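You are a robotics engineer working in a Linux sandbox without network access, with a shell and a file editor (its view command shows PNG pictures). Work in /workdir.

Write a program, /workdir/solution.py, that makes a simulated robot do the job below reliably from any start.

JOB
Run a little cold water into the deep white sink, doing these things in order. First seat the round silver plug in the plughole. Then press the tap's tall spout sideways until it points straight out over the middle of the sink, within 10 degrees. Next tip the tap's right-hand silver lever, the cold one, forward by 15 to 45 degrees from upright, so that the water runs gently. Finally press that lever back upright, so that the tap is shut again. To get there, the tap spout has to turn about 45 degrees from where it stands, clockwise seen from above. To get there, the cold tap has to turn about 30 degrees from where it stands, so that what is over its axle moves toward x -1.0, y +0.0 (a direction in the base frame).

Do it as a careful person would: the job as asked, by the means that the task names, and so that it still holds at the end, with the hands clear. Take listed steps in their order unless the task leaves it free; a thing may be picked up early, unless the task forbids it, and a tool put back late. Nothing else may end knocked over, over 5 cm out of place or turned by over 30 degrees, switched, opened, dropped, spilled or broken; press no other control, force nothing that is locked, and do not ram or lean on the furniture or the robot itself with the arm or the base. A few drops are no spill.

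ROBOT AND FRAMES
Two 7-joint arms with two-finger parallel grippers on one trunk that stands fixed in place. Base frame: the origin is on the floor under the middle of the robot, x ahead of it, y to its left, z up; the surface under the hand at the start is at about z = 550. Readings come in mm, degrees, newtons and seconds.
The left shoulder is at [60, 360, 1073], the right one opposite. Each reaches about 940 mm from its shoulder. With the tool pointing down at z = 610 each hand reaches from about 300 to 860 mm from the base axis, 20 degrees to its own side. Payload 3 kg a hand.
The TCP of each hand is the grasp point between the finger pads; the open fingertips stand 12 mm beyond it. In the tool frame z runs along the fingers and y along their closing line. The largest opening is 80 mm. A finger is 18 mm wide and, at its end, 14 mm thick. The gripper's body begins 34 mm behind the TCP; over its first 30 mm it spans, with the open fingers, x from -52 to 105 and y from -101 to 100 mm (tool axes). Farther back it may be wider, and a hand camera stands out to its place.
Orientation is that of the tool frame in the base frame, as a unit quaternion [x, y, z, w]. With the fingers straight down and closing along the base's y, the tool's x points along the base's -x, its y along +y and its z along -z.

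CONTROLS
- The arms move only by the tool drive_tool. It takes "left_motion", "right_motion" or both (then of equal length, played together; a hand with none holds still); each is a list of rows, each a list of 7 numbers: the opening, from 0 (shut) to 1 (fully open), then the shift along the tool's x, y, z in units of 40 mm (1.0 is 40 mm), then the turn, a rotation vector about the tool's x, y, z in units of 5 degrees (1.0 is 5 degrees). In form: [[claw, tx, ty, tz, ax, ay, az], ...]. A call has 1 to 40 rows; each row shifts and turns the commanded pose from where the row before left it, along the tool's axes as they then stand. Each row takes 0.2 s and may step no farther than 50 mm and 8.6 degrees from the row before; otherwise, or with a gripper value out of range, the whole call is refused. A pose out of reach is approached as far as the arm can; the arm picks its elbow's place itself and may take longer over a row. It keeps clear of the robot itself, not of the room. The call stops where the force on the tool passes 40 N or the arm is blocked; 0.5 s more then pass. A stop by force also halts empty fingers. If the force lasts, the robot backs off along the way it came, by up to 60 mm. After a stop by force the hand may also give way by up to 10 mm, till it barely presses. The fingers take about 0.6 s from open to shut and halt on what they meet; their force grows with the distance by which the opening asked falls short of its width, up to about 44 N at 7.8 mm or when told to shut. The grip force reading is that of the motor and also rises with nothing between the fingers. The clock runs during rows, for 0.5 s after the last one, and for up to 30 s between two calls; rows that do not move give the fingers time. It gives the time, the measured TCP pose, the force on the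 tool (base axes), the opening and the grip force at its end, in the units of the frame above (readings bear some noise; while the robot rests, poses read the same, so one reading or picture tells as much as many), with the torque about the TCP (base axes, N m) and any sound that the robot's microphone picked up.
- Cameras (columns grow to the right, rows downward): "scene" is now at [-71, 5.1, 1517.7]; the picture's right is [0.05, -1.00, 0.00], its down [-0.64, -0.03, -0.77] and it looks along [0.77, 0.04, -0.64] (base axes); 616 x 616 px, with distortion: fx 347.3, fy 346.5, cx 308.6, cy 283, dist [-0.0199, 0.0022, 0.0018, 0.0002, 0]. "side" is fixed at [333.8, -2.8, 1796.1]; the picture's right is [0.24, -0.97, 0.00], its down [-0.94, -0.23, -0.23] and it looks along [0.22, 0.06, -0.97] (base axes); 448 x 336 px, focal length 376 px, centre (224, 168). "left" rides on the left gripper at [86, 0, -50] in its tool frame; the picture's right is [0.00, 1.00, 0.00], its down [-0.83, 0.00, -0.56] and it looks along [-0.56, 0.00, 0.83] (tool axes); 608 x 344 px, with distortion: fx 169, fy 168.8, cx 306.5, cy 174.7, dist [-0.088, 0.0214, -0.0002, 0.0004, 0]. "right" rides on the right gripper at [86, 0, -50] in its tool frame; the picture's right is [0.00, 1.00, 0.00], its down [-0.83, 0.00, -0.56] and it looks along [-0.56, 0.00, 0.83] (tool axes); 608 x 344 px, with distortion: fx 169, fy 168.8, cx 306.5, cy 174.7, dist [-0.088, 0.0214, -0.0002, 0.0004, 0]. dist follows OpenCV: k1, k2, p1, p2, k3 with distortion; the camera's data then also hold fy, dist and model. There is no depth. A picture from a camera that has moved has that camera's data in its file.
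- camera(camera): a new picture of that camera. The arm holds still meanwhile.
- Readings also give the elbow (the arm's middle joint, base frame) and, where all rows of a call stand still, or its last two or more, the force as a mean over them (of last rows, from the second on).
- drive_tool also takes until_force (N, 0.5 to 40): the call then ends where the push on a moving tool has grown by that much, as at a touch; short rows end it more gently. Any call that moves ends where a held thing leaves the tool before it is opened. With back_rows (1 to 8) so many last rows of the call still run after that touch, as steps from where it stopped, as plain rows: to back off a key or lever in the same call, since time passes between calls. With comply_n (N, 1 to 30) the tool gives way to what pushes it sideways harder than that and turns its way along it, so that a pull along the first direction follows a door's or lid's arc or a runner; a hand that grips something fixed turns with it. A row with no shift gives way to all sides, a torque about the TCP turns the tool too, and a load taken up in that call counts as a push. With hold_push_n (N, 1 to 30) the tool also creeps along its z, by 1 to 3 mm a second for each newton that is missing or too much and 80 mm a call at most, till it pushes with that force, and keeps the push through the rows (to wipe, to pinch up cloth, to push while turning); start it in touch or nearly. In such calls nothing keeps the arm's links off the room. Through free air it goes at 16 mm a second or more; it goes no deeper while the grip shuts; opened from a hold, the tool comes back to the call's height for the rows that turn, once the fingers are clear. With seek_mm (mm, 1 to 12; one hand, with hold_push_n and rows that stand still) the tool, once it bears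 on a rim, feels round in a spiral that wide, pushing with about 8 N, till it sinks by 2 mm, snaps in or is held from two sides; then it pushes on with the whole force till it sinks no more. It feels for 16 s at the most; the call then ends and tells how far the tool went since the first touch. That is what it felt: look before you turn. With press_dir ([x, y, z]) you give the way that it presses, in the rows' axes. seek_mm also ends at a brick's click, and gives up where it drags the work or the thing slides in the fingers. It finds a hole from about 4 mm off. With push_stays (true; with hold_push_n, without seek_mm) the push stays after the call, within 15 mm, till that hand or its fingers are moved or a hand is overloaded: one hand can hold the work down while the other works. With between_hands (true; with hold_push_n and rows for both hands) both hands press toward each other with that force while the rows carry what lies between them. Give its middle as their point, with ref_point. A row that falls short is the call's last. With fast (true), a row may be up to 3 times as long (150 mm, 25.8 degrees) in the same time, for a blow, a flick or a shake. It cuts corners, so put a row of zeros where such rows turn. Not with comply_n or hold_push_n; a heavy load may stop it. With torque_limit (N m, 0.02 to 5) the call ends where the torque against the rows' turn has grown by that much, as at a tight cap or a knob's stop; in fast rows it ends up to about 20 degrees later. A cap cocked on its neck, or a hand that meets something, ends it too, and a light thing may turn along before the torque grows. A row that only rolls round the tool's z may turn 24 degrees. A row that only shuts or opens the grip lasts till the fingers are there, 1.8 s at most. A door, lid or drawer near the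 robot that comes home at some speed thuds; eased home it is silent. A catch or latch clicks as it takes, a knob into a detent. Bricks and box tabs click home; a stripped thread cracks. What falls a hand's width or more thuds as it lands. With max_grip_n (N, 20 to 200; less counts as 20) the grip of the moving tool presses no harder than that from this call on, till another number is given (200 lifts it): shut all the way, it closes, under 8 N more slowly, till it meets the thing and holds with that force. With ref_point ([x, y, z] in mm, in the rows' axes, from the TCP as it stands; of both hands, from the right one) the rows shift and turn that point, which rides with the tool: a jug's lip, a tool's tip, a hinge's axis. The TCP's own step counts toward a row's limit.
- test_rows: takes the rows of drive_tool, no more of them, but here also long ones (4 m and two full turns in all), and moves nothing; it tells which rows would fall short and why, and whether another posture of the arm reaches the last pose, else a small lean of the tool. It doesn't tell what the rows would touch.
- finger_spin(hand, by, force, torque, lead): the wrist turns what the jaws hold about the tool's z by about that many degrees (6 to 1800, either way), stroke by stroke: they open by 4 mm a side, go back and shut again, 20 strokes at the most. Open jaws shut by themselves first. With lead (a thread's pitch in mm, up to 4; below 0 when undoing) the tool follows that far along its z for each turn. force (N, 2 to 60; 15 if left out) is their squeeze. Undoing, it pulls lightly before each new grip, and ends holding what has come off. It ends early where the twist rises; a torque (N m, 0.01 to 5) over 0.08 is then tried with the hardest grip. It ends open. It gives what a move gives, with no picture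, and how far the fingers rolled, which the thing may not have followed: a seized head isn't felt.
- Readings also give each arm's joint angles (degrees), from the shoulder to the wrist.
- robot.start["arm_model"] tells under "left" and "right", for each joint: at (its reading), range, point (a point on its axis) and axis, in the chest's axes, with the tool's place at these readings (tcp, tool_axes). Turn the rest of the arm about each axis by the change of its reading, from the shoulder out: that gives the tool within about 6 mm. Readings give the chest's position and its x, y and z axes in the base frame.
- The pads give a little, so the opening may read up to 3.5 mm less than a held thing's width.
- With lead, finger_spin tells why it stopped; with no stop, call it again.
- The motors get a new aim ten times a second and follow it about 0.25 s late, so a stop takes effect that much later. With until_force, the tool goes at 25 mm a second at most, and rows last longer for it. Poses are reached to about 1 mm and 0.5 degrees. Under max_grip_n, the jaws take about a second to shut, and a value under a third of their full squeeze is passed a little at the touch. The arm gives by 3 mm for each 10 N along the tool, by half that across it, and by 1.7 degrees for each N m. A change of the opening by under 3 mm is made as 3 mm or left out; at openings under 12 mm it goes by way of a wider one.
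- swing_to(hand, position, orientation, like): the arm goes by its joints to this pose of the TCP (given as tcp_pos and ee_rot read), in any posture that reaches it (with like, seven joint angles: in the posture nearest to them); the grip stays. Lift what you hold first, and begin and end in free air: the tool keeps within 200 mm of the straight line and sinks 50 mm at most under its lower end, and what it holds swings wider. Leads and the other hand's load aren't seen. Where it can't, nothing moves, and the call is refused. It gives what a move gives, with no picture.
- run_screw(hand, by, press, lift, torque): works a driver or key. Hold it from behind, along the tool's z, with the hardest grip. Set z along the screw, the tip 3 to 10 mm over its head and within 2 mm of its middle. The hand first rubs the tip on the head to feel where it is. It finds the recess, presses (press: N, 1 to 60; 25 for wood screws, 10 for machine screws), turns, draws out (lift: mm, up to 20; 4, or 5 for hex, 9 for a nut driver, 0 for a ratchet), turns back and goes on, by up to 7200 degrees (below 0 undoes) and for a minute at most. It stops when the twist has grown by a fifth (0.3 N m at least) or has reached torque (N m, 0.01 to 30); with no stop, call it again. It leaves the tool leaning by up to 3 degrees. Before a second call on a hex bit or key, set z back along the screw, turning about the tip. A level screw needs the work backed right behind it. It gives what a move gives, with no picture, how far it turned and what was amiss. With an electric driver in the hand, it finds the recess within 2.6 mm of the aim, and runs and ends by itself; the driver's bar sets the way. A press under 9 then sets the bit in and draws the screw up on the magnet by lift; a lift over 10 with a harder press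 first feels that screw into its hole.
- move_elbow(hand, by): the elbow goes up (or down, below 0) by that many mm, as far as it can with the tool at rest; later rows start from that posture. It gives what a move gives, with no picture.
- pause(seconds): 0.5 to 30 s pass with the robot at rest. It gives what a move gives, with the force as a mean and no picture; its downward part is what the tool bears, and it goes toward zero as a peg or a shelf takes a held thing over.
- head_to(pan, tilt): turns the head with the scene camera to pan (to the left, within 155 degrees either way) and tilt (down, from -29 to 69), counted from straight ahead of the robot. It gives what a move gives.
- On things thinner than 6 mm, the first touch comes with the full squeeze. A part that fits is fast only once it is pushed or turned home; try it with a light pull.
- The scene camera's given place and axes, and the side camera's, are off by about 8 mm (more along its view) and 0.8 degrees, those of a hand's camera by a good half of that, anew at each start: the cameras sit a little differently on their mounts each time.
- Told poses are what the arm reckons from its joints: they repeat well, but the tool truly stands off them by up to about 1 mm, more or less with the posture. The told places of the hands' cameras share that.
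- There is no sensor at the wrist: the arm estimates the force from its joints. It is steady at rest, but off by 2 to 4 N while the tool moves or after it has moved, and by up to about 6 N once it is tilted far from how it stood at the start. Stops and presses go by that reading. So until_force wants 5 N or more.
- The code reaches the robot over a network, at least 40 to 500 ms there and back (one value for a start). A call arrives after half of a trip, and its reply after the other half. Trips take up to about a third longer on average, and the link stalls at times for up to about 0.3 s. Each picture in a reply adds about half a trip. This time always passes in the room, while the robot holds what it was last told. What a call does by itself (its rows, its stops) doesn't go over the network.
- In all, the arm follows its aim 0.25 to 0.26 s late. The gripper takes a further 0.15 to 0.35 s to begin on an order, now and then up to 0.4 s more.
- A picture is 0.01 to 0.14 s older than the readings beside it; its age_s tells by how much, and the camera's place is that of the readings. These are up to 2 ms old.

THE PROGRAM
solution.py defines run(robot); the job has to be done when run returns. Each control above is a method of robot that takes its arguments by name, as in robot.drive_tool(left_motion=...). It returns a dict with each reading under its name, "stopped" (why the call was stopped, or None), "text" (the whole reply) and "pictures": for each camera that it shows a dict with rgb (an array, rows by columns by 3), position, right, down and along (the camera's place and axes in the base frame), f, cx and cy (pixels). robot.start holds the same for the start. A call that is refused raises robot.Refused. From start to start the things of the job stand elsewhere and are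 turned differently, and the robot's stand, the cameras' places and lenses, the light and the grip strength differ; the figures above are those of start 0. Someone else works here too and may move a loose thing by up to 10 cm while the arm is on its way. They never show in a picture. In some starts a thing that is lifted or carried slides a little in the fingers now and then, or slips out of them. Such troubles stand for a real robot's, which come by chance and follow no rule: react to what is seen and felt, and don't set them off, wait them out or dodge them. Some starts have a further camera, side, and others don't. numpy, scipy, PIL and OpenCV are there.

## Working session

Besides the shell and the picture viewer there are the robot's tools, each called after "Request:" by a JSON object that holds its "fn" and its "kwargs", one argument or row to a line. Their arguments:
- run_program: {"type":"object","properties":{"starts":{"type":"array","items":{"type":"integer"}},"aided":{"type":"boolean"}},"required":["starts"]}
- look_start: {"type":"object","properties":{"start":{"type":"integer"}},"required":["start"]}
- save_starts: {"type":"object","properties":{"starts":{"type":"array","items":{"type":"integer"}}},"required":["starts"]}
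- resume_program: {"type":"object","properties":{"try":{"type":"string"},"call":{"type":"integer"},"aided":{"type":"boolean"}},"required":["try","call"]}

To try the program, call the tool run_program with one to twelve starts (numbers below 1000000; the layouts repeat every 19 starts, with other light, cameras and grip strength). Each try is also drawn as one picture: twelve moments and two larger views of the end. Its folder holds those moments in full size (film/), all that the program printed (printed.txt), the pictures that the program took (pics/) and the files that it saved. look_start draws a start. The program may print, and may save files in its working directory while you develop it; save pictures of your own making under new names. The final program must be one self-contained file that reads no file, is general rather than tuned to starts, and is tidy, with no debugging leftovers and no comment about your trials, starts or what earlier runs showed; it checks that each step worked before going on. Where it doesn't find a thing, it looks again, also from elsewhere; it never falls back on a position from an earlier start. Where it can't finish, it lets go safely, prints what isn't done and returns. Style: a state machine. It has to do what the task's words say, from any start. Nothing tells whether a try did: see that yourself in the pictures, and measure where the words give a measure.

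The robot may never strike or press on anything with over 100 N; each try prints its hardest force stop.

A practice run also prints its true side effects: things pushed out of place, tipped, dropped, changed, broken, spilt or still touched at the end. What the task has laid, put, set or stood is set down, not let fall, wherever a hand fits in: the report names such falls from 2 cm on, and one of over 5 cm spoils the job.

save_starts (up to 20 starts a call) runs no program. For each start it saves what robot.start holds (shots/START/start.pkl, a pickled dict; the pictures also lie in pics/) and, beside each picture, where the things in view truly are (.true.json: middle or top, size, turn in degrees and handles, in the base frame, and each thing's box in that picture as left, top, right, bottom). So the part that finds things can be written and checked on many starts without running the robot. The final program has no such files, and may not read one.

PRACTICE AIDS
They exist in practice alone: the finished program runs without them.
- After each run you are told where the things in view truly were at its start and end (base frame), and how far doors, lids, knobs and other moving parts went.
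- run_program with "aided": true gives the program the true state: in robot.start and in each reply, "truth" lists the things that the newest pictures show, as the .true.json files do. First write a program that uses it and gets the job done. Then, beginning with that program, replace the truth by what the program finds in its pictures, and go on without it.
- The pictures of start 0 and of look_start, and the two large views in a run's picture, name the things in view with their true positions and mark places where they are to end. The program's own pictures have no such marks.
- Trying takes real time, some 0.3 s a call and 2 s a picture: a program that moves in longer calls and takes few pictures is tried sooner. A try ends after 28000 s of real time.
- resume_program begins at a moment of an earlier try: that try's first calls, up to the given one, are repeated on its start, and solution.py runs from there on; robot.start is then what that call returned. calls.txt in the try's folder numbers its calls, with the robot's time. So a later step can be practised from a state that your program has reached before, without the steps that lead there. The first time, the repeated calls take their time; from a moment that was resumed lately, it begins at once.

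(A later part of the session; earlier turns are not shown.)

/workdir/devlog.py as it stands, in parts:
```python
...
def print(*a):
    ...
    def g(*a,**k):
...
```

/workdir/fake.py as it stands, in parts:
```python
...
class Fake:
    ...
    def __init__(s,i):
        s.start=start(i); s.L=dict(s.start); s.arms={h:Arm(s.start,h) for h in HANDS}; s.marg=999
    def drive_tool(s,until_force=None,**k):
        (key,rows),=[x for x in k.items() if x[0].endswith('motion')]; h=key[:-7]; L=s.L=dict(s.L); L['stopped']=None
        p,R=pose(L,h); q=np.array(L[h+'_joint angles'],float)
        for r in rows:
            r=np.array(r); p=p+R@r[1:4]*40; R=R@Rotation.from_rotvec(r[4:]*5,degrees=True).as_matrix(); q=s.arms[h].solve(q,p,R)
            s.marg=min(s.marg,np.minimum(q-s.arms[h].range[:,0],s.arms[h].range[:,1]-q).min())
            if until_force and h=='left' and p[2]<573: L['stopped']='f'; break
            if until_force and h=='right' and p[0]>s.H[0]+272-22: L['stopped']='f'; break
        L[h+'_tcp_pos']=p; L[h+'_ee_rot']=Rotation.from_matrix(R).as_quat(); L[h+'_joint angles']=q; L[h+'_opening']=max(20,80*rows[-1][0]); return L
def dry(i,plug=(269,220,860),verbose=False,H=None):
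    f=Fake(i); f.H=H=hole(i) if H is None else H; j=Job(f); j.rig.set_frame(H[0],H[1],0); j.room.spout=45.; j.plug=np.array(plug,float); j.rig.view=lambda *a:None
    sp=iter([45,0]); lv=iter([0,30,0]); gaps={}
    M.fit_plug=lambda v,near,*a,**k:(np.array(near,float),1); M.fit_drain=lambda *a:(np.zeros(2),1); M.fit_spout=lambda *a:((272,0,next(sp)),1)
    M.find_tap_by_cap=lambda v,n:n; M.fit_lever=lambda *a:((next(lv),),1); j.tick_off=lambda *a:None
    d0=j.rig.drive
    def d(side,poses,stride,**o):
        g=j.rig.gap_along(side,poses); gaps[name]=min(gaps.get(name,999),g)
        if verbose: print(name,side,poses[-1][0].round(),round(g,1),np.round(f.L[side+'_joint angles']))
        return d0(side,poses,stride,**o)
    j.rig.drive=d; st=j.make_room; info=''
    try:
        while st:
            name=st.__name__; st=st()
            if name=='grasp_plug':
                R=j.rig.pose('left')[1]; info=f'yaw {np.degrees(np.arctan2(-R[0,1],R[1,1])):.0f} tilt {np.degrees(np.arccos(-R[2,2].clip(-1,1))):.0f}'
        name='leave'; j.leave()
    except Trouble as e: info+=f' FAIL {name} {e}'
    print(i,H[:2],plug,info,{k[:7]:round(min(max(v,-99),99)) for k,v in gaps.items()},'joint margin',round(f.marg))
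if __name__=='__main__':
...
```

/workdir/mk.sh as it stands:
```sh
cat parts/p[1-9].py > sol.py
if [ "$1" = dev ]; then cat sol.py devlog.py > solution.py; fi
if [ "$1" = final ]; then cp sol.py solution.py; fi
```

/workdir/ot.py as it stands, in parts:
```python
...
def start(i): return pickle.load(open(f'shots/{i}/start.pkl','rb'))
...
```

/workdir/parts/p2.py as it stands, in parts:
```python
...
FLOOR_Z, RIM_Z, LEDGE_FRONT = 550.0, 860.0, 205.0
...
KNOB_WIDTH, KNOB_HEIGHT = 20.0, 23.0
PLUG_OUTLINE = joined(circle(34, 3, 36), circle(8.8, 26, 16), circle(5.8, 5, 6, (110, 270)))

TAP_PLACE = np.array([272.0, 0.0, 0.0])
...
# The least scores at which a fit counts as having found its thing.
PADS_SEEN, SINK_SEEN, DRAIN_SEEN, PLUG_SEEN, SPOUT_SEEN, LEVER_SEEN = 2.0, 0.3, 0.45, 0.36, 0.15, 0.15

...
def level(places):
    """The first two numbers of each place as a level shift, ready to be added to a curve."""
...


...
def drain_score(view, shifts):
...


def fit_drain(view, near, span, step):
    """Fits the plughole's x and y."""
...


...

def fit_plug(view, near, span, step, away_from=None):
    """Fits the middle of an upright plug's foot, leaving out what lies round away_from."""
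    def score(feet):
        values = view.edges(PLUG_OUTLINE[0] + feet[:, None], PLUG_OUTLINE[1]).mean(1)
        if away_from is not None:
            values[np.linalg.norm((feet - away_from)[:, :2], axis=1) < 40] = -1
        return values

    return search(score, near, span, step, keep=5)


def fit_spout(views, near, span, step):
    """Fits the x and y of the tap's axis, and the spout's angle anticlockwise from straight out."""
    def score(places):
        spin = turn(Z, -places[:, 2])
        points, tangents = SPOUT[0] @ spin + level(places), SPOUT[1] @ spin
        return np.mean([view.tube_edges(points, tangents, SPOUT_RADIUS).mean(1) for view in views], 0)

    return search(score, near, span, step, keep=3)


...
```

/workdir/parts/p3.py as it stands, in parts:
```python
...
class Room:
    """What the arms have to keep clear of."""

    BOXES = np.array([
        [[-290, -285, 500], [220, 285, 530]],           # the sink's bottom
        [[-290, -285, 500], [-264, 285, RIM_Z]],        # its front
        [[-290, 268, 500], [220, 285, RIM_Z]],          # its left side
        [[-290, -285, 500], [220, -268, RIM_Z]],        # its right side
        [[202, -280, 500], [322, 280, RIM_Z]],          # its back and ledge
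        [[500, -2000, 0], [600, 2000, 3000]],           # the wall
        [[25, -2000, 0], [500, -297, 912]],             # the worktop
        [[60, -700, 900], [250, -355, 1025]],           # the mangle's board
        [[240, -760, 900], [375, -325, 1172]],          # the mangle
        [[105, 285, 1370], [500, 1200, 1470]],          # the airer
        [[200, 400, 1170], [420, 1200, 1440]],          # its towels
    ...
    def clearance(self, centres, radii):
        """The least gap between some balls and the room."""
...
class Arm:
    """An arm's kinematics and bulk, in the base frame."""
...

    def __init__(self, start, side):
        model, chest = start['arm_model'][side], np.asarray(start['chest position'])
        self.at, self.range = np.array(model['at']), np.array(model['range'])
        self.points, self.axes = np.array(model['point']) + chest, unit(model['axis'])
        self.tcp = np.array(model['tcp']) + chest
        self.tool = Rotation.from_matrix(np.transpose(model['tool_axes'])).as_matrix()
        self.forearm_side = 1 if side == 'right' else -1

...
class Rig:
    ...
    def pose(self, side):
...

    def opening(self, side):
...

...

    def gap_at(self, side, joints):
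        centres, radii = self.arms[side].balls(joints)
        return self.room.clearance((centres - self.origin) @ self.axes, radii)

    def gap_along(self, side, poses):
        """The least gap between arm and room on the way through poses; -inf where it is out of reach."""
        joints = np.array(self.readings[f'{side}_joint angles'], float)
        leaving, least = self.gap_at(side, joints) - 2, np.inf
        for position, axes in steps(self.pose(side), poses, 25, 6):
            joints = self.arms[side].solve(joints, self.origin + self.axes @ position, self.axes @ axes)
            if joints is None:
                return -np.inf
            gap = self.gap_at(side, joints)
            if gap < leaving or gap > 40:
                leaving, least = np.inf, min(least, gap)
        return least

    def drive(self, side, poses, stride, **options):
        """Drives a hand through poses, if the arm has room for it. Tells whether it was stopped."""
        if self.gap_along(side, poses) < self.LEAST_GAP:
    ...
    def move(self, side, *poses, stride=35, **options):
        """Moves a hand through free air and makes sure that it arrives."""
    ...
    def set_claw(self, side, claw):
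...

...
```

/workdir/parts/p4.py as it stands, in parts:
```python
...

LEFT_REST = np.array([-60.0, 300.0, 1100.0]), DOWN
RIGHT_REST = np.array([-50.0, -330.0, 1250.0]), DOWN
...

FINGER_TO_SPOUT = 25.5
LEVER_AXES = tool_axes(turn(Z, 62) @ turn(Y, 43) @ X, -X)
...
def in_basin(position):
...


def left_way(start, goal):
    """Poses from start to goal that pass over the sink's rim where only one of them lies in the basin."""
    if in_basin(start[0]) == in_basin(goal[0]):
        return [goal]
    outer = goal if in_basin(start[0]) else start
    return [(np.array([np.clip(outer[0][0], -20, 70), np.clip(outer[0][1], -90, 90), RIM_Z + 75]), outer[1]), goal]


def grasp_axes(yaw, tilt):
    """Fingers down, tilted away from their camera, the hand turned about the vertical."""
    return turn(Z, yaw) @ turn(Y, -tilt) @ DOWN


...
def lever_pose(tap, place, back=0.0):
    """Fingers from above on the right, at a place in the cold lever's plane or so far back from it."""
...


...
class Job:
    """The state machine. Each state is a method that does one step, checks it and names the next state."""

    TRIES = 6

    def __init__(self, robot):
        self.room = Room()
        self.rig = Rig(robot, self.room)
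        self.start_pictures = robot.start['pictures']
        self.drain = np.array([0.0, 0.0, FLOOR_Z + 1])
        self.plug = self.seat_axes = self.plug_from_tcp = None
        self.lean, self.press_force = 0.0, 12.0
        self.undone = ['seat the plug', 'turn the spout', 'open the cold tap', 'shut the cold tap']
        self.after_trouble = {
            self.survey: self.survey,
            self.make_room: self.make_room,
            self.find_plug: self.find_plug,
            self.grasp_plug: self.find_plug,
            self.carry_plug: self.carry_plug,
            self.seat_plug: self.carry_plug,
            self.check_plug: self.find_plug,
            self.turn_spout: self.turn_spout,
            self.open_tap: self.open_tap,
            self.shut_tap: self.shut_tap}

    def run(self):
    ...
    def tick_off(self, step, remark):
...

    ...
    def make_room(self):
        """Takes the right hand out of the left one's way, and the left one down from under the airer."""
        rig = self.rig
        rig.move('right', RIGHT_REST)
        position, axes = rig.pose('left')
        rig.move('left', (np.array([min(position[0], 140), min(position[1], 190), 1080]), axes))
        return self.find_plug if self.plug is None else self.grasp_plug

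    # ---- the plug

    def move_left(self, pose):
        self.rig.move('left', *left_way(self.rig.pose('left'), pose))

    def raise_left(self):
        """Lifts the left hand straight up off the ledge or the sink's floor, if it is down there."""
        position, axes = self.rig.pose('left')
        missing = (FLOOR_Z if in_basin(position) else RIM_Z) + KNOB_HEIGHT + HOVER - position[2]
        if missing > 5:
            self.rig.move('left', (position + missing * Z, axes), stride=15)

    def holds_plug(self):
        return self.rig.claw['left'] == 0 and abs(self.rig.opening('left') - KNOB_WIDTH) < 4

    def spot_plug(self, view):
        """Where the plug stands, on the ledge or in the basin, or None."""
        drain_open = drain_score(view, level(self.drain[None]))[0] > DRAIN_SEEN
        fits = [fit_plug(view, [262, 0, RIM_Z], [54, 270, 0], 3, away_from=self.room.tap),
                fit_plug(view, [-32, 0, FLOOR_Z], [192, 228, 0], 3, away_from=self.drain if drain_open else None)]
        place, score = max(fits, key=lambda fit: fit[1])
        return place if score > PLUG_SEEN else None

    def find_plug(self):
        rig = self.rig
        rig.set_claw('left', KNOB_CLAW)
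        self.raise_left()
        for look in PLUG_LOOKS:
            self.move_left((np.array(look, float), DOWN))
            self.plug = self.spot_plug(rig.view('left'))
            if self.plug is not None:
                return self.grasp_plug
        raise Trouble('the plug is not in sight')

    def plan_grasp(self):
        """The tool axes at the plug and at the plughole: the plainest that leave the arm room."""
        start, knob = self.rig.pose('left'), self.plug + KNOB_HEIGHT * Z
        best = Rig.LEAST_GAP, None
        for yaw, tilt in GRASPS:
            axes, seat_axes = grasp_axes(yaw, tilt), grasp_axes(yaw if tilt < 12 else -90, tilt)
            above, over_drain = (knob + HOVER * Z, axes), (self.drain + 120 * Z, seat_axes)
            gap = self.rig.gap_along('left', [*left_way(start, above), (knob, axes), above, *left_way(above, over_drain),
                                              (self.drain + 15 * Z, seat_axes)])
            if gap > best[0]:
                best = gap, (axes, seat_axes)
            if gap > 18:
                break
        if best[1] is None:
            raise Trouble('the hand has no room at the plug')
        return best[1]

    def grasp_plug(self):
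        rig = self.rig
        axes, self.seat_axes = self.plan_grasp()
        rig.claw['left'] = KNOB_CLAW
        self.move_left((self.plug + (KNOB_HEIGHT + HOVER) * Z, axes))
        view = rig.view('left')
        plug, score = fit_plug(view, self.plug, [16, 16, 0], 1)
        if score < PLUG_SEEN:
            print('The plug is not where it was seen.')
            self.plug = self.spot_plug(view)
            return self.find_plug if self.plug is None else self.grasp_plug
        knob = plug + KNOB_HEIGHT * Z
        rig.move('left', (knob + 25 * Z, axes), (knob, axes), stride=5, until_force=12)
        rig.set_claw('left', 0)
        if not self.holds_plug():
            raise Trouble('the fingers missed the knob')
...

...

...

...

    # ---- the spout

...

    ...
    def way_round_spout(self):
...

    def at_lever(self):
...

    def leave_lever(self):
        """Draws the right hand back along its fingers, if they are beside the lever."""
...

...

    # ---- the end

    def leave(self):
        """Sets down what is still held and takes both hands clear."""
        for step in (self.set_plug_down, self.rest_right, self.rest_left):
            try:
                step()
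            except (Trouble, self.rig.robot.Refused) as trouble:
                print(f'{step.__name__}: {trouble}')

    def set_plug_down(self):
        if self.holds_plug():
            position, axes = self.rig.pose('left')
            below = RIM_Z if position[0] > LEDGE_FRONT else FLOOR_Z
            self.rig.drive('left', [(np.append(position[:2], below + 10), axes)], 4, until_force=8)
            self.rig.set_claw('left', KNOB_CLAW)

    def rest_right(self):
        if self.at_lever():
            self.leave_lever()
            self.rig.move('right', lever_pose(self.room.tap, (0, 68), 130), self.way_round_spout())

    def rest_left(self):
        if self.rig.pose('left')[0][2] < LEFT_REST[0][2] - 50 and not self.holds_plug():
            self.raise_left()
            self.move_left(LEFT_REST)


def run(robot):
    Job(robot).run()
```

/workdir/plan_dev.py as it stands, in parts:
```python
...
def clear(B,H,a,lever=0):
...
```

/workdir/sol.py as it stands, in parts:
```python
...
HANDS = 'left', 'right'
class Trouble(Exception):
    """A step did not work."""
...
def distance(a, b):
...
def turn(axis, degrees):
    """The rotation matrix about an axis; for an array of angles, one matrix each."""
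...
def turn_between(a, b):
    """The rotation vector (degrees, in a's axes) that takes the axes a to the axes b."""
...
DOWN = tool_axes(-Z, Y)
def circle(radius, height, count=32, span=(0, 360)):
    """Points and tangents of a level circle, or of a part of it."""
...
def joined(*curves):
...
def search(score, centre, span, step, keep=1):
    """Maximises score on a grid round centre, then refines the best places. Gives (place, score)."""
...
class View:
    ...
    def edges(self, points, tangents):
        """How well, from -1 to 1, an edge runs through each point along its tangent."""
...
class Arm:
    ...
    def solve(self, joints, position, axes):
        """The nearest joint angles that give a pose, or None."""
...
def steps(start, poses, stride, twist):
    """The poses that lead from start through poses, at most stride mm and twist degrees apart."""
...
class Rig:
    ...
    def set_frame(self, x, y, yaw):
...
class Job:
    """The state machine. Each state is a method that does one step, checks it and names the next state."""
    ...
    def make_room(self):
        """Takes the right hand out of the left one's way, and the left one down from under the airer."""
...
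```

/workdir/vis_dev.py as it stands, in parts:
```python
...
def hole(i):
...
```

```bash
cd /workdir; cp -r parts parts_v1; python - <<'EOF'
p=open('parts/p2.py').read()
p=p.replace('''PLUG_OUTLINE = joined(circle(34, 3, 36), circle(8.8, 26, 16), circle(5.8, 5, 6, (110, 270)))
''','''# The plug's rim, knob and neck as they show to a camera that looks along x; held, the fingers hide its far side.
PLUG_OUTLINE = joined(circle(34, 3, 36), circle(8.8, 26, 16), circle(5.8, 5, 6, (110, 270)))
HELD_PLUG_OUTLINE = joined(circle(34, 3, 24, (85, 283)), circle(8.8, 26, 16), circle(5.8, 5, 6, (110, 270)))
''')
a=p.index('def fit_plug'); b=p.index('def fit_spout')
p=p[:a]+'''def fit_plug(view, near, span, step, away_from=None, outline=PLUG_OUTLINE):
    """Fits the middle of an upright plug's foot, leaving out what lies round away_from."""
    sight = np.subtract(near, view.eye)
    points, tangents = (part @ turn(Z, -np.degrees(np.arctan2(sight[1], sight[0]))) for part in outline)

    def score(feet):
        values = view.edges(points + feet[:, None], tangents).mean(1)
        if away_from is not None:
            values[np.linalg.norm((feet - away_from)[:, :2], axis=1) < 40] = -1
        return values

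    return search(score, near, span, step, keep=5)


'''+p[b:]
open('parts/p2.py','w').write(p)

p=open('parts/p3.py').read()
p=p.replace('''        """The least gap between arm and room on the way through poses; -inf where it is out of reach."""''',
'''        """The least gap between arm and room on the way through poses; -inf where there is no way."""''')
p=p.replace('''                leaving, least = np.inf, min(least, gap)
        return least
''','''                leaving, least = np.inf, min(least, gap)
            if least < self.LEAST_GAP:
                return -np.inf
        return least
''')
p=p.replace('''    def gap_at(self, side, joints):''','''    def gap_of_hand(self, pose):
        places, radii = (np.array(part) for part in zip(*Arm.HAND_BALLS))
        return self.room.clearance(pose[0] + places @ pose[1].T, radii)

    def gap_at(self, side, joints):''')
open('parts/p3.py','w').write(p)

p=open('parts/p4.py').read()
a=p.index('LEFT_REST ='); b=p.index('FINGER_TO_SPOUT =')
p=p[:a]+'''RESTS = {'left': (np.array([-60.0, 300.0, 1100.0]), DOWN), 'right': (np.array([-50.0, -330.0, 1250.0]), DOWN)}
PLUG_LOOKS = ([140, 170, 1020], [-80, 0, 930], [-40, 60, 800], [120, 60, 1000], [-40, -60, 800])
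# The hand's yaw and tilt at the plug, the plainest first.
GRASPS = sorted(itertools.product((*range(-160, 161, 20), -178, 178), (0, 8, 16, 22, 27)), key=lambda g: abs(g[0]) / 6 + g[1])
KNOB_CLAW, HOVER, DRAIN_LOOK_Z = 0.6, 55.0, FLOOR_Z + 125

'''+p[b:]
a=p.index('def left_way'); b=p.index('def grasp_axes')
p=p[:a]+'''def way_between(start, goal):
    """Poses from start to goal. A way that touches the basin keeps to its middle, and turns the hand there."""
    def middle(pose):
        low, high = ([-60, -60, FLOOR_Z + 125], [30, 60, RIM_Z]) if in_basin(pose[0]) else ([-60, -90, 935], [70, 90, 1000])
        return np.clip(pose[0], low, high), pose[1]

    close = distance(start[0], goal[0]) < 30 and np.linalg.norm(turn_between(start[1], goal[1])) < 5
    if close or not (in_basin(start[0]) or in_basin(goal[0])):
        return [goal]
    return [middle(start), middle(goal), goal]


'''+p[b:]
a=p.index('    # ---- the plug'); b=p.index('    # ---- the spout')
p=p[:a]+'''    # ---- the plug

    def move_hand(self, pose):
        self.rig.move(self.hand, *way_between(self.rig.pose(self.hand), pose))

    def raise_hand(self):
        """Lifts the hand straight up off the ledge or the sink's floor, if it is down there."""
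        position, axes = self.rig.pose(self.hand)
        missing = (FLOOR_Z if in_basin(position) else RIM_Z) + KNOB_HEIGHT + HOVER - position[2]
        if missing > 5:
            self.rig.move(self.hand, (position + missing * Z, axes), stride=15)

    def rest_hand(self):
        if distance(self.rig.pose(self.hand)[0], RESTS[self.hand][0]) > 30:
            self.raise_hand()
            self.move_hand(RESTS[self.hand])

    def change_hand(self, side):
        if side != self.hand:
            self.rest_hand()
            self.hand = side

    def holds_plug(self):
        return self.rig.claw[self.hand] == 0 and abs(self.rig.opening(self.hand) - KNOB_WIDTH) < 4

    def spot_plug(self, view):
        """Where the plug stands, on the ledge or in the basin, or None."""
        drain_open = drain_score(view, level(self.drain[None]))[0] > DRAIN_SEEN
        fits = [fit_plug(view, [262, 0, RIM_Z], [54, 270, 0], 3, away_from=self.room.tap),
                fit_plug(view, [-32, 0, FLOOR_Z], [192, 228, 0], 3, away_from=self.drain if drain_open else None)]
        place, score = max(fits, key=lambda fit: fit[1])
        return place if score > PLUG_SEEN else None

    def find_plug(self):
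        self.rig.set_claw(self.hand, KNOB_CLAW)
        self.change_hand('left')
        self.raise_hand()
        for look in itertools.islice(self.plug_looks, len(PLUG_LOOKS)):
            self.move_hand((np.array(look, float), DOWN))
            self.plug = self.spot_plug(self.rig.view(self.hand))
            if self.plug is not None:
                return self.grasp_plug
        raise Trouble('the plug is not in sight')

    def plan_grasp(self):
        """The hand, and its axes at the plug and at the plughole: the plainest that leave the arm room."""
        rig, knob = self.rig, self.plug + KNOB_HEIGHT * Z
        best_gap, best = 0, None
        for side, (yaw, tilt) in itertools.product(HANDS, GRASPS):
            axes = grasp_axes(yaw, tilt)
            if best_gap > 15 or rig.gap_of_hand((knob, axes)) < best_gap + 2:
                continue
            above = knob + HOVER * Z, axes
            fetch = [*way_between(rig.pose(side), above), (knob, axes), above]
            if rig.gap_along(side, fetch) < best_gap + 2:
                continue
            for seat_axes in (grasp_axes(seat_yaw, tilt) for seat_yaw in (yaw, 0, 90 * np.sign(yaw))):
                over_drain = np.append(self.drain[:2], DRAIN_LOOK_Z), seat_axes
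                gap = rig.gap_along(side, [*fetch, *way_between(above, over_drain), (self.drain + 12 * Z, seat_axes)])
                if gap > best_gap + 2:
                    best_gap, best = gap, (side, axes, seat_axes)
        if best is None:
            raise Trouble('no hand has room at the plug')
        return best

    def grasp_plug(self):
        rig = self.rig
        side, axes, self.seat_axes = self.plan_grasp()
        self.change_hand(side)
        rig.claw[side] = KNOB_CLAW
        self.move_hand((self.plug + (KNOB_HEIGHT + HOVER) * Z, axes))
        plug, score = fit_plug(rig.view(side), self.plug, [16, 16, 0], 1)
        if score < PLUG_SEEN:
            raise Trouble('the plug is not where it was seen')
        knob = plug + KNOB_HEIGHT * Z
        rig.move(side, (knob + 25 * Z, axes), (knob, axes), stride=5, until_force=12)
        rig.set_claw(side, 0)
        if not self.holds_plug():
            raise Trouble('the fingers missed the knob')
        return self.carry_plug

    def carry_plug(self):
        rig = self.rig
        self.raise_hand()
        if self.holds_plug():
            self.move_hand((np.append(self.drain[:2], DRAIN_LOOK_Z), self.seat_axes))
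        if not self.holds_plug():
            print('The plug has left the fingers.')
            return self.find_plug
        view = rig.view(self.hand)
        drain, score = fit_drain(view, self.drain[:2], 30, 2)
        if score < DRAIN_SEEN:
            raise Trouble('the plughole is not in sight')
        self.drain = np.append(drain, self.drain[2])
        tcp = rig.pose(self.hand)[0]
        plug, score = fit_plug(view, tcp - KNOB_HEIGHT * Z, [8, 8, 6], 1, outline=HELD_PLUG_OUTLINE)
        self.plug_from_tcp = plug - tcp if score > HELD_PLUG_SEEN else -KNOB_HEIGHT * Z
        return self.seat_plug

    def seat_plug(self):
        rig, side, axes = self.rig, self.hand, self.seat_axes
        seated = self.drain - self.plug_from_tcp
        rig.move(side, (seated + 14 * Z, axes), stride=15)
        if not self.holds_plug():
            return self.carry_plug
        if not rig.drive(side, [(seated - 12 * Z, axes)], 1.5, until_force=7):
            raise Trouble('the plug met no seat')
        touch = rig.pose(side)[0]
        rig.drive(side, [(touch - 10 * Z, axes), (touch - Z, axes)], 1.25)
        rig.set_claw(side, KNOB_CLAW)
        return self.check_plug

    def check_plug(self):
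        self.raise_hand()
        self.plug, score = fit_plug(self.rig.view(self.hand), self.drain, [30, 30, 0], 1)
        if score < PLUG_SEEN:
            raise Trouble('the plug is not in sight')
        off = distance(self.plug, self.drain)
        if off > 6:
            print(f'The plug lies {off:.0f} mm off the plughole.')
            return self.grasp_plug
        self.tick_off('seat the plug', f'The plug is seated, {off:.1f} mm from the middle.')
        return self.clear_basin

    def clear_basin(self):
        self.rest_hand()
        return self.turn_spout

'''+p[b:]
p=p.replace("""        self.plug = self.seat_axes = self.plug_from_tcp = None
""","""        self.hand, self.plug_looks = 'left', itertools.cycle(PLUG_LOOKS)
        self.plug = self.seat_axes = self.plug_from_tcp = None
""")
p=p.replace("""            self.check_plug: self.find_plug,
""","""            self.check_plug: self.find_plug,
            self.clear_basin: self.clear_basin,
""")
p=p.replace("rig.move('right', RIGHT_REST)","rig.move('right', RESTS['right'])")
p=p.replace("TRIES = 6","TRIES = 8")
a=p.index('    # ---- the end'); b=p.index('def run(robot)')
p=p[:a]+'''    # ---- the end

    def leave(self):
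        """Sets down what is still held and takes both hands clear."""
        for step in (self.clear_plug, self.clear_tap):
            try:
                step()
            except (Trouble, self.rig.robot.Refused) as trouble:
                print(f'{step.__name__}: {trouble}')

    def clear_plug(self):
        position, axes = self.rig.pose(self.hand)
        if self.holds_plug():
            below = RIM_Z if position[0] > LEDGE_FRONT else FLOOR_Z
            self.rig.drive(self.hand, [(np.append(position[:2], below + 12), axes)], 4, until_force=8)
            self.rig.set_claw(self.hand, KNOB_CLAW)
        if 'seat the plug' in self.undone and position[2] < RIM_Z + 200:
            self.rest_hand()

    def clear_tap(self):
        if 'turn the spout' not in self.undone and self.at_lever():
            self.leave_lever()
            self.rig.move('right', lever_pose(self.room.tap, (0, 68), 130), self.way_round_spout())


'''+p[b:]
open('parts/p4.py','w').write(p)
p=open('parts/p2.py').read()
p=p.replace("PADS_SEEN, SINK_SEEN, DRAIN_SEEN, PLUG_SEEN, SPOUT_SEEN, LEVER_SEEN = 2.0, 0.3, 0.45, 0.36, 0.15, 0.15",
"PADS_SEEN, SINK_SEEN, DRAIN_SEEN, SPOUT_SEEN, LEVER_SEEN = 2.0, 0.3, 0.45, 0.15, 0.15\nPLUG_SEEN, HELD_PLUG_SEEN = 0.36, 0.25")
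open('parts/p2.py','w').write(p)
p=open('fake.py').read()
p=p.replace("if until_force and h=='left' and p[2]<573","if until_force and p[2]<573 and abs(p[0]-s.H[0])+abs(p[1]-s.H[1])<9 and r[0]==0").replace("h=='right' and p[0]>s.H[0]+272-22","h=='right' and p[2]>900 and p[0]>s.H[0]+272-22")
p=p.replace("R=j.rig.pose('left')[1]; info=f'yaw","R=j.rig.pose(j.hand)[1]; info=f'{j.hand} yaw")
p=p.replace("st=j.make_room; info=''","st=j.make_room; info=''; j.spot_plug=lambda v:np.array(plug,float)\n    if plug[2]<800: j.plug=None; j.plug_looks=itertools.cycle(PLUG_LOOKS[look:]+PLUG_LOOKS[:look])")
p=p.replace("verbose=False,H=None","verbose=False,H=None,look=0")
p=p.replace("j.tick_off=lambda *a:None","M.print=lambda *a:None")
p=p.replace("    print(i,H[:2],plug,info","    if quiet: return info,min(gaps.values())\n    print(i,H[:2],plug,info").replace("look=0","look=0,quiet=False")
open('fake.py','w').write(p)
EOF
sh mk.sh dev; python fake.py
```

```text
0 [465.   0.] (269, 220, 860) left yaw -0 tilt 0 {'make_ro': 43, 'grasp_p': 35, 'carry_p': 25, 'seat_pl': 45, 'check_p': 75, 'clear_b': 94, 'turn_sp': 20, 'open_ta': 8, 'shut_ta': 20, 'leave': 41} joint margin 24
1 [ 565. -100.] (269, 220, 860) left yaw -0 tilt 8 {'make_ro': 99, 'grasp_p': 35, 'carry_p': 29, 'seat_pl': 32, 'check_p': 47, 'clear_b': 61, 'turn_sp': 20, 'open_ta': 8, 'shut_ta': 20, 'leave': 41} joint margin 22
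2 [ 465. -100.] (269, 220, 860) left yaw -0 tilt 0 {'make_ro': 72, 'grasp_p': 34, 'carry_p': 25, 'seat_pl': 45, 'check_p': 75, 'clear_b': 95, 'turn_sp': 20, 'open_ta': 8, 'shut_ta': 20, 'leave': 41} joint margin 29
3 [ 465. -100.] (269, 220, 860) left yaw -0 tilt 0 {'make_ro': 53, 'grasp_p': 35, 'carry_p': 25, 'seat_pl': 45, 'check_p': 75, 'clear_b': 94, 'turn_sp': 20, 'open_ta': 8, 'shut_ta': 20, 'leave': 41} joint margin 29
4 [ 465. -100.] (269, 220, 860) left yaw -0 tilt 0 {'make_ro': 41, 'grasp_p': 34, 'carry_p': 25, 'seat_pl': 45, 'check_p': 75, 'clear_b': 95, 'turn_sp': 20, 'open_ta': 8, 'shut_ta': 20, 'leave': 41} joint margin 29
5 [515.   0.] (269, 220, 860) left yaw -0 tilt 0 {'make_ro': 65, 'grasp_p': 34, 'carry_p': 25, 'seat_pl': 45, 'check_p': 75, 'clear_b': 92, 'turn_sp': 20, 'open_ta': 8, 'shut_ta': 20, 'leave': 41} joint margin 31
6 [465.   0.] (269, 220, 860) left yaw -0 tilt 0 {'make_ro': 44, 'grasp_p': 35, 'carry_p': 25, 'seat_pl': 45, 'check_p': 75, 'clear_b': 94, 'turn_sp': 20, 'open_ta': 8, 'shut_ta': 20, 'leave': 41} joint margin 24
7 [515.  50.] (269, 220, 860) left yaw -0 tilt 0 {'make_ro': 61, 'grasp_p': 34, 'carry_p': 25, 'seat_pl': 45, 'check_p': 75, 'clear_b': 92, 'turn_sp': 20, 'open_ta': 8, 'shut_ta': 20, 'leave': 41} joint margin 29
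8 [565.   0.] (269, 220, 860) left yaw -0 tilt 0 {'make_ro': 58, 'grasp_p': 34, 'carry_p': 25, 'seat_pl': 45, 'check_p': 75, 'clear_b': 92, 'turn_sp': 20, 'open_ta': 8, 'shut_ta': 20, 'leave': 41} joint margin 29
9 [465. -50.] (269, 220, 860) left yaw -0 tilt 0 {'make_ro': 77, 'grasp_p': 34, 'carry_p': 25, 'seat_pl': 45, 'check_p': 75, 'clear_b': 95, 'turn_sp': 20, 'open_ta': 8, 'shut_ta': 20, 'leave': 41} joint margin 26
10 [465.   0.] (269, 220, 860) left yaw -0 tilt 0 {'make_ro': 44, 'grasp_p': 35, 'carry_p': 25, 'seat_pl': 45, 'check_p': 75, 'clear_b': 93, 'turn_sp': 20, 'open_ta': 8, 'shut_ta': 20, 'leave': 41} joint margin 24
11 [ 515. -100.] (269, 220, 860) left yaw -0 tilt 0 {'make_ro': 99, 'grasp_p': 34, 'carry_p': 25, 'seat_pl': 45, 'check_p': 75, 'clear_b': 93, 'turn_sp': 20, 'open_ta': 8, 'shut_ta': 20, 'leave': 41} joint margin 26
12 [465.   0.] (269, 220, 860) left yaw -0 tilt 0 {'make_ro': 50, 'grasp_p': 34, 'carry_p': 25, 'seat_pl': 45, 'check_p': 75, 'clear_b': 93, 'turn_sp': 20, 'open_ta': 8, 'shut_ta': 20, 'leave': 41} joint margin 24
13 [465.   0.] (269, 220, 860) left yaw -0 tilt 0 {'make_ro': 45, 'grasp_p': 35, 'carry_p': 25, 'seat_pl': 45, 'check_p': 75, 'clear_b': 94, 'turn_sp': 20, 'open_ta': 8, 'shut_ta': 20, 'leave': 41} joint margin 24
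14 [465.   0.] (269, 220, 860) left yaw -0 tilt 0 {'make_ro': 99, 'grasp_p': 34, 'carry_p': 25, 'seat_pl': 45, 'check_p': 75, 'clear_b': 93, 'turn_sp': 20, 'open_ta': 8, 'shut_ta': 20, 'leave': 41} joint margin 24
15 [465.  50.] (269, 220, 860) left yaw -0 tilt 0 {'make_ro': 74, 'grasp_p': 34, 'carry_p': 25, 'seat_pl': 45, 'check_p': 75, 'clear_b': 93, 'turn_sp': 20, 'open_ta': 8, 'shut_ta': 20, 'leave': 41} joint margin 21
16 [465.   0.] (269, 220, 860) left yaw -0 tilt 0 {'make_ro': 92, 'grasp_p': 34, 'carry_p': 25, 'seat_pl': 45, 'check_p': 75, 'clear_b': 94, 'turn_sp': 20, 'open_ta': 8, 'shut_ta': 20, 'leave': 41} joint margin 24
17 [515.  50.] (269, 220, 860) left yaw -0 tilt 0 {'make_ro': 92, 'grasp_p': 34, 'carry_p': 25, 'seat_pl': 45, 'check_p': 75, 'clear_b': 92, 'turn_sp': 20, 'open_ta': 8, 'shut_ta': 20, 'leave': 41} joint margin 29
18 [515.  50.] (269, 220, 860) left yaw 0 tilt 0 {'make_ro': 99, 'grasp_p': 34, 'carry_p': 25, 'seat_pl': 45, 'check_p': 75, 'clear_b': 92, 'turn_sp': 20, 'open_ta': 8, 'shut_ta': 20, 'leave': 41} joint margin 29
11.348954677581787
```

```bash
cd /workdir; cat > fmap4.py <<'EOF'
from fake import *
import sys
for i in map(int,sys.argv[1:]):
    print('stand',hole(i)); worst=0; fails=set()
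    for x in(148,100,30,-60,-140,-190):
        row=''
        for n,y in enumerate((217,175,130,60,-100,-175,-217)):
            t=time.time(); info,g=dry(i,(x,y,550),quiet=True,look=n%5); worst=max(worst,time.time()-t)
            w=info.split()
            if 'no hand' in info: row+='      .       '
            elif 'FAIL' in info: row+=f' FAIL {len(fails):2d}      '; fails.add((x,y,info))
            else: row+=f' {w[0][0]}{w[2]:>4s}/{w[4]:>2s}:{g:3.0f} '
        print(f'{x:5d}',row)
    print('worst time',round(worst,1),fails)
    print([(p,dry(i,(*p,860),quiet=True)[0]) for p in((269,120),(240,130),(290,140),(240,250),(290,250),(245,170))])
EOF
python fmap4.py 0 18 > /tmp/f0.txt & python fmap4.py 1 4 > /tmp/f1.txt; wait; cat /tmp/f0.txt /tmp/f1.txt
```

```text
stand [465.   0. 550.]
  148       .             .        r   0/16:-inf  l  -0/16:  8  l  -0/16:  8       .             .       
  100       .        l  60/22:  5  l  -0/ 0:  8  l  -0/ 0:  8  l  -0/ 0:  8  l -40/22:  7       .       
   30  l  80/16:  8  l 100/ 0:  8  l  -0/ 0:  8  l  -0/ 0:  8  l  -0/ 0:  8  l -80/ 0:  8  l -80/16:  8 
  -60  r  80/16:-inf  l 100/ 0:  8  l  40/ 0:  8  l  -0/ 0:  8  l  -0/ 0:  8  l -80/ 0:  8  l -80/16:  8 
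 -140       .        r 140/22:-inf  r 178/16:-inf  l-178/ 0:  8  l-178/ 0:  8  l-140/22:  7       .       
 -190       .             .             .             .        l-178/22:  7       .             .       
worst time 3.6 set()
[((269, 120), 'left yaw -60 tilt 16'), ((240, 130), 'left yaw -20 tilt 8'), ((290, 140), 'left yaw -60 tilt 8'), ((240, 250), 'left yaw -0 tilt 0'), ((290, 250), 'left yaw -0 tilt 0'), ((245, 170), 'left yaw -20 tilt 0')]
stand [515.  50. 550.]
  148       .             .        l  -0/ 8:  8  l  -0/16:  8  l  -0/16:  8       .             .       
  100       .        l  60/22:  5  l  -0/ 0:  8  l  -0/ 0:  8  l  -0/ 0:  8  l -40/22:  7       .       
   30  l  80/16:  6  l 100/ 0:  8  l  -0/ 0:  8  l  -0/ 0:  8  l  -0/ 0:  8  l -80/ 0:  8  l -80/16:  8 
  -60  l  80/16:  8  l 100/ 0:  8  l  20/ 0:  8  l  -0/ 0:  8  l  -0/ 0:  8  l -80/ 0:  8  l -80/16:  8 
 -140       .        r 140/22:-inf  r 160/16:-inf  l-178/16:  8  l-178/ 8:  8  l-140/22:  7       .       
 -190       .             .             .             .        l-178/22:  7       .             .       
worst time 2.9 set()
[((269, 120), 'left yaw -60 tilt 16'), ((240, 130), 'left yaw -20 tilt 8'), ((290, 140), 'left yaw -60 tilt 8'), ((240, 250), 'left yaw -0 tilt 0'), ((290, 250), 'left yaw -0 tilt 0'), ((245, 170), 'left yaw -20 tilt 0')]
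stand [ 565. -100.  550.]
  148       .             .        r  -0/16:-inf  l  -0/16:  8  r  -0/16:-inf       .             .       
  100       .        l  40/22:  6  l  -0/ 0:  8  l  -0/ 0:  8  r  -0/ 0:-inf  r -60/22:-inf       .       Traceback (most recent call last):
  File "/workdir/fmap4.py", line 8, in <module>
    t=time.time(); info,g=dry(i,(x,y,550),quiet=True,look=n%5); worst=max(worst,time.time()-t)
                          ~~~^^^^^^^^^^^^^^^^^^^^^^^^^^^^^^^^^
  File "/workdir/fake.py", line 32, in dry
    name=st.__name__; st=st()
                         ~~^^
  File "/workdir/sol.py", line 671, in grasp_plug
    self.move_hand((self.plug + (KNOB_HEIGHT + HOVER) * Z, axes))
    ~~~~~~~~~~~~~~^^^^^^^^^^^^^^^^^^^^^^^^^^^^^^^^^^^^^^^^^^^^^^^
  File "/workdir/sol.py", line 604, in move_hand
    self.rig.move(self.hand, *way_between(self.rig.pose(self.hand), pose))
    ~~~~~~~~~~~~~^^^^^^^^^^^^^^^^^^^^^^^^^^^^^^^^^^^^^^^^^^^^^^^^^^^^^^^^^
  File "/workdir/sol.py", line 459, in move
    if self.drive(side, way, stride, **options):
       ~~~~~~~~~~^^^^^^^^^^^^^^^^^^^^^^^^^^^^^^
  File "/workdir/fake.py", line 27, in d
    return d0(side,poses,stride,**o)
  File "/workdir/sol.py", line 451, in drive
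    self.readings = self.robot.drive_tool(**{f'{side}_motion': rows[first:first + 40]}, **options)
                    ~~~~~~~~~~~~~~~~~~~~~^^^^^^^^^^^^^^^^^^^^^^^^^^^^^^^^^^^^^^^^^^^^^^^^^^^^^^^^^
  File "/workdir/fake.py", line 14, in drive_tool
    s.marg=min(s.marg,np.minimum(q-s.arms[h].range[:,0],s.arms[h].range[:,1]-q).min())
                                 ~^~~~~~~~~~~~~~~~~~~~~
TypeError: unsupported operand type(s) for -: 'NoneType' and 'float'
```

```bash
cd /workdir; cat > /tmp/d.py <<'EOF'
import sys; sys.path.insert(0,'/workdir')
from fake import *
dry(0,(148,130,550),look=2)
f=Fake(0); f.H=H=hole(0); j=Job(f); j.rig.set_frame(H[0],H[1],0); j.room.spout=45.; j.plug=None; j.make_room(); j.move_hand((np.array([-80.,0,930]),DOWN))
print(j.rig.arms['left'].range, j.rig.arms['right'].range)
def trace(side,poses):
    q=np.array(j.rig.readings[f'{side}_joint angles'],float); last=j.rig.pose(side); out=[]
    for P in poses:
        g=999
        for p,R in steps(last,[P],25,6):
            q=j.rig.arms[side].solve(q,j.rig.origin+p,R)
            if q is None: return out+['unreach']
            g=min(g,j.rig.gap_at(side,q))
        out.append((round(g),int(q[4]),int(q[5]))); last=P
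    return out
for side in HANDS:
  for yaw,tilt in((-178,22),(-178,27),(178,22),(178,27),(-178,0)):
    k=np.array([-190,60,573.]); A=grasp_axes(yaw,tilt); ab=(k+55*Z,A); od=(np.array([0,0,675.]),A)
    print(side,yaw,tilt,trace(side,[*way_between(j.rig.pose(side),ab),(k,A),ab,*way_between(ab,od),(np.array([0,0,563.]),A)]))
EOF
python /tmp/d.py
```

```text
0 [465.   0.] (148, 130, 550) right yaw 0 tilt 16 {'make_ro': 43, 'find_pl': 76, 'grasp_p': 20, 'carry_p': 47, 'seat_pl': 18, 'check_p': 48, 'clear_b': 86, 'turn_sp': 20, 'open_ta': 8, 'shut_ta': 20, 'leave': -99} joint margin 14
[[-164.  164.]
 [ -99.   99.]
 [-164.  164.]
 [   6.  174.]
 [-164.  164.]
 [ -33.  179.]
 [-209.  119.]] [[-164.  164.]
 [ -99.   99.]
 [-164.  164.]
 [   6.  174.]
 [-164.  164.]
 [ -33.  179.]
 [-209.  119.]]
left -178 22 [(150, -2, 39), (82, -29, 33), (-2, -36, 14), (-5, -38, 11), (-4, -36, 14), (19, -29, 33), (66, -26, 43), (66, -26, 43), (8, -29, 39)]
left -178 27 [(150, -2, 39), (86, -23, 39), (14, -29, 19), (9, -30, 16), (11, -29, 19), (36, -23, 39), (49, -21, 48), (49, -21, 48), (-2, -24, 44)]
left 178 22 [(150, -2, 39), 'unreach']
left 178 27 [(150, -2, 39), 'unreach']
left -178 0 [(150, -2, 39), (66, -63, 14), (15, -99, 1), (11, -110, 5), (12, -100, 1), (28, -59, 12), (79, -50, 22), (82, -50, 22), (46, -55, 16)]
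right -178 22 [(125, 5, 48), 'unreach']
right -178 27 [(125, 5, 48), 'unreach']
right 178 22 [(125, 5, 48), (97, -10, 37), (-7, -11, 20), (-12, -12, 17), (-10, -11, 20), (14, -10, 37), (65, -11, 40), (65, -11, 40), (8, -13, 35)]
right 178 27 [(125, 5, 48), (84, -4, 42), (11, -4, 25), (7, -5, 22), (8, -4, 25), (33, -4, 42), (49, -5, 46), (49, -5, 46), (-2, -7, 42)]
right -178 0 [(125, 5, 48), 'unreach']
```

```bash
cd /workdir; python - <<'EOF'
p=open('parts/p3.py').read()
p=p.replace("""        [[-290, -285, 500], [220, 285, 530]],           # the sink's bottom
        [[-290, -285, 500], [-264, 285, RIM_Z]],        # its front
""","""        [[-290, -285, 500], [-264, 285, RIM_Z]],        # the sink's front
""")
p=p.replace("""        self.forearm_side =""","""        self.range[3, 0] = self.LEAST_BEND
        self.forearm_side =""")
p=p.replace("""    def __init__(self, start, side):""","""    LEAST_BEND = 38.0

    def __init__(self, start, side):""").replace("48)]\n\n    LEAST_BEND","48)]\n    LEAST_BEND")
p=p.replace("np.array(model['range'])","np.array(model['range'], float)")
open('parts/p3.py','w').write(p)
p=open('parts/p4.py').read()
p=p.replace("(0, 8, 16, 22, 27)","(0, 8, 16, 21, 25)")
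open('parts/p4.py','w').write(p)
p=open('fake.py').read()
p=p.replace("s.arms={h:Arm(s.start,h) for h in HANDS};","s.arms={h:Arm(s.start,h) for h in HANDS}; s.arms['left'].range[3,0]=s.arms['right'].range[3,0]=6;")
open('fake.py','w').write(p)
EOF
sh mk.sh dev; cat > /tmp/d.py <<'EOF'
import sys; sys.path.insert(0,'/workdir')
from fake import *
dry(0,(148,130,550),look=2,verbose=True)
EOF
python /tmp/d.py; tail -22 runs/010_start6/dev.txt | cut -c1-200
```

```text
make_room right [ -50. -330. 1250.] 211.9 [ 14. -22.   8. 106.   3.  95.  21.]
make_room left [ 140  190 1080] 42.6 [ 8.  9.  6. 82. -1. 89. 15.]
find_plug left [-40.  60. 800.] 75.8 [ 10.   4.   8. 113.  -1.  64.  18.]
grasp_plug left [ -60.  300. 1100.] 103.0 [ 25.  20.  12. 142. -13.  19.  49.]
grasp_plug right [148. 130. 628.] 23.1 [  9. -36.  -3. 126.  -2.  90.   7.]
grasp_plug right [148. 130. 573.] 19.6 [ 36.  74.   7.  70. -38.  28.  70.]
carry_plug right [148. 130. 628.] inf [ 37.  85.   7.  59. -37.  28.  68.]
carry_plug right [  0.   0. 675.] 47.5 [ 36.  74.   7.  70. -38.  28.  70.]
seat_plug right [  0.   0. 588.] 81.3 [ 51.  47. -13. 121. -56.   1.  98.]
seat_plug right [  0.   0. 562.] 80.7 [ 56.  63. -18. 111. -55.  -5. 103.]
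seat_plug right [ -0.   0. 571.] 80.7 [ 56.  66. -19. 108. -54.  -6. 104.]
check_plug right [ -0.   0. 628.] 81.2 [ 56.  66. -19. 108. -54.  -6. 104.]
clear_basin right [ -50. -330. 1250.] 86.1 [ 54.  56. -17. 116. -56.  -3. 102.]
turn_spout right [ 146. -204. 1276.] 138.7 [  1. -36.   3. 126.   2.  89.   3.]
turn_spout right [ 201. -149. 1184.] 19.9 [ 20. -16.  -8. 119.  26.  45. -46.]
turn_spout right [ 116.  -26. 1184.] 93.2 [ 23.  -2.  -6. 117.  33.  33. -50.]
turn_spout right [  77.  -55. 1230.] 59.3 [ 10.  -6.  25. 119. -34.  37.  58.]
turn_spout right [  39.  -55. 1276.] 99.0 [ 12. -17.  22. 124. -25.  40.  50.]
open_tap right [ 227. -158. 1067.] 41.0 [ 15. -23.  22. 123. -20.  47.  47.]
open_tap right [ 271. -113. 1019.] 28.2 [  51.   14.  -41.  114.   72.   45. -118.]
open_tap right [312. -74. 987.] 8.0 [  48.   28.  -37.  103.   80.   46. -120.]
open_tap right [256. -74. 976.] inf [  45.   39.  -34.   91.   84.   47. -117.]
open_tap right [268. -74. 976.] 16.7 [  50.   31.  -34.  104.   86.   42. -123.]
open_tap right [ 249. -110. 1014.] 46.6 [  49.   32.  -34.  102.   86.   43. -122.]
open_tap right [ 271. -113. 1019.] 28.5 [  50.   24.  -37.  108.   81.   44. -122.]
shut_tap right [ 175. -110. 1008.] 45.9 [  48.   27.  -37.  103.   80.   46. -120.]
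shut_tap right [194. -74. 971.] 38.6 [  56.   13.  -37.  123.   82.   36. -126.]
shut_tap right [238. -74. 978.] 27.5 [  55.   22.  -34.  117.   90.   36. -129.]
shut_tap right [264. -74. 978.] 19.7 [  52.   28.  -34.  108.   87.   40. -125.]
shut_tap right [236. -74. 978.] inf [  51.   30.  -34.  105.   86.   42. -124.]
shut_tap right [ 217. -110. 1016.] 46.4 [  52.   27.  -34.  108.   87.   40. -125.]
shut_tap right [ 271. -113. 1019.] 28.6 [  53.   19.  -37.  115.   81.   40. -123.]
leave right [ 271. -113.  872.] -inf [  48.   28.  -38.  103.   81.   46. -120.]
leave right [ 122. -170. 1230.] 41.0 [  48.   28.  -38.  103.   81.   46. -120.]
0 [465.   0.] (148, 130, 550) right yaw 0 tilt 16 {'make_ro': 43, 'find_pl': 76, 'grasp_p': 20, 'carry_p': 47, 'seat_pl': 81, 'check_p': 81, 'clear_b': 86, 'turn_sp': 20, 'open_ta': 8, 'shut_ta': 20, 'leave': -99} joint margin 14
   r to [319.3, -73.0, 987.0] at [320.3, -72.6, 987.7] gap 8.0 t 60.3 F [0.5, -1.4, -0.9] op 0.0 q [48, 40, -38, 90, 86, 49, -117]   
   r to [263.3, -73.0, 976.0] at [264.0, -74.6, 975.6] gap inf t 65.2 F [4.6, -1.2, -0.2] op 0.0 q [53, 32, -38, 104, 89, 44, -124]   
   r to [276.0, -74.6, 975.6] at [274.6, -73.4, 975.8] gap 17.4 t 66.3 F [-0.6, -1.4, -1.4] op 0.0 q [52, 34, -38, 101, 88, 45, -123]   
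   r to [255.9, -108.7, 1012.6] at [256.2, -108.8, 1012.7] gap 41.2 t 68.2 F [0.8, -0.4, -1.9] op 0.0 q [53, 26, -41, 108, 83, 46, -122]   
   r to [278.7, -111.7, 1018.9] at [278.3, -111.7, 1018.9] gap 24.3 t 69.3 F [0.0, 0.3, -1.2] op 0.0 q [50, 29, -41, 103, 82, 48, -120]   
    TRUTH 12 [('plug', [4.8, 0.2, 564.0], 0), ('deep sink plug hole', [5.8, 2.2, 550.0], ''), ('tap spout', 0.7, ''), ('cold tap', 31.3, '')]
    find_tap_by_cap [278.7, 0.4, 0.0]
    fit_lever ([30.9], 0.4)
The cold lever leans forward by 31 degrees.
   r to [180.1, -109.2, 1007.6] at [179.9, -108.9, 1007.5] gap 41.7 t 71.7 F [1.2, -0.1, -1.3] op 0.0 q [60, 13, -41, 123, 83, 37, -127]   
   r to [199.0, -73.6, 970.0] at [199.3, -73.1, 969.9] gap 39.1 t 74.6 F [0.7, -0.4, -1.3] op 0.0 q [58, 23, -38, 116, 90, 38, -129]   
   r to [244.7, -73.6, 978.0] at [243.9, -73.8, 978.5] gap 27.5 t 78.6 F [-5.7, 0.3, 2.2] op 0.0 q [55, 29, -39, 108, 88, 43, -125]   
   r to [270.7, -73.6, 978.0] at [255.7, -73.4, 979.0] gap 19.7 t 84.0 F [-5.7, -1.0, 1.9] op 0.0 q [54, 31, -38, 105, 88, 44, -124] {'until_force': 12.0} STOP stopped in row 23 (right hand): the forc
   r to [240.7, -73.4, 979.0] at [243.1, -73.6, 977.6] gap inf t 85.4 F [0.9, 0.3, -0.6] op 0.0 q [55, 29, -38, 108, 88, 42, -125]   
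   r to [224.2, -109.2, 1015.1] at [223.1, -109.6, 1013.5] gap 46.1 t 87.2 F [0.3, 0.0, -0.1] op 0.0 q [56, 20, -41, 114, 82, 42, -124]   
   r to [278.1, -112.4, 1018.9] at [278.5, -111.2, 1020.1] gap 24.2 t 88.7 F [-0.2, 0.6, -0.5] op 0.0 q [51, 29, -41, 103, 82, 49, -120]   
    TRUTH 13 [('plug', [4.8, 0.2, 564.0], 0), ('deep sink plug hole', [5.8, 2.2, 550.0], ''), ('tap spout', 0.7, ''), ('cold tap', -0.0, '')]
    find_tap_by_cap [278.7, 1.0, 0.0]
    fit_lever ([-1.0], 0.27)
The cold lever is upright again.
   r to [128.7, -169.0, 1230.0] at [127.6, -169.4, 1229.4] gap 49.7 t 92.4 F [0.9, 1.4, -0.8] op 0.0 q [34, -20, -14, 132, -3, 28, -3]   
The job is done.
```

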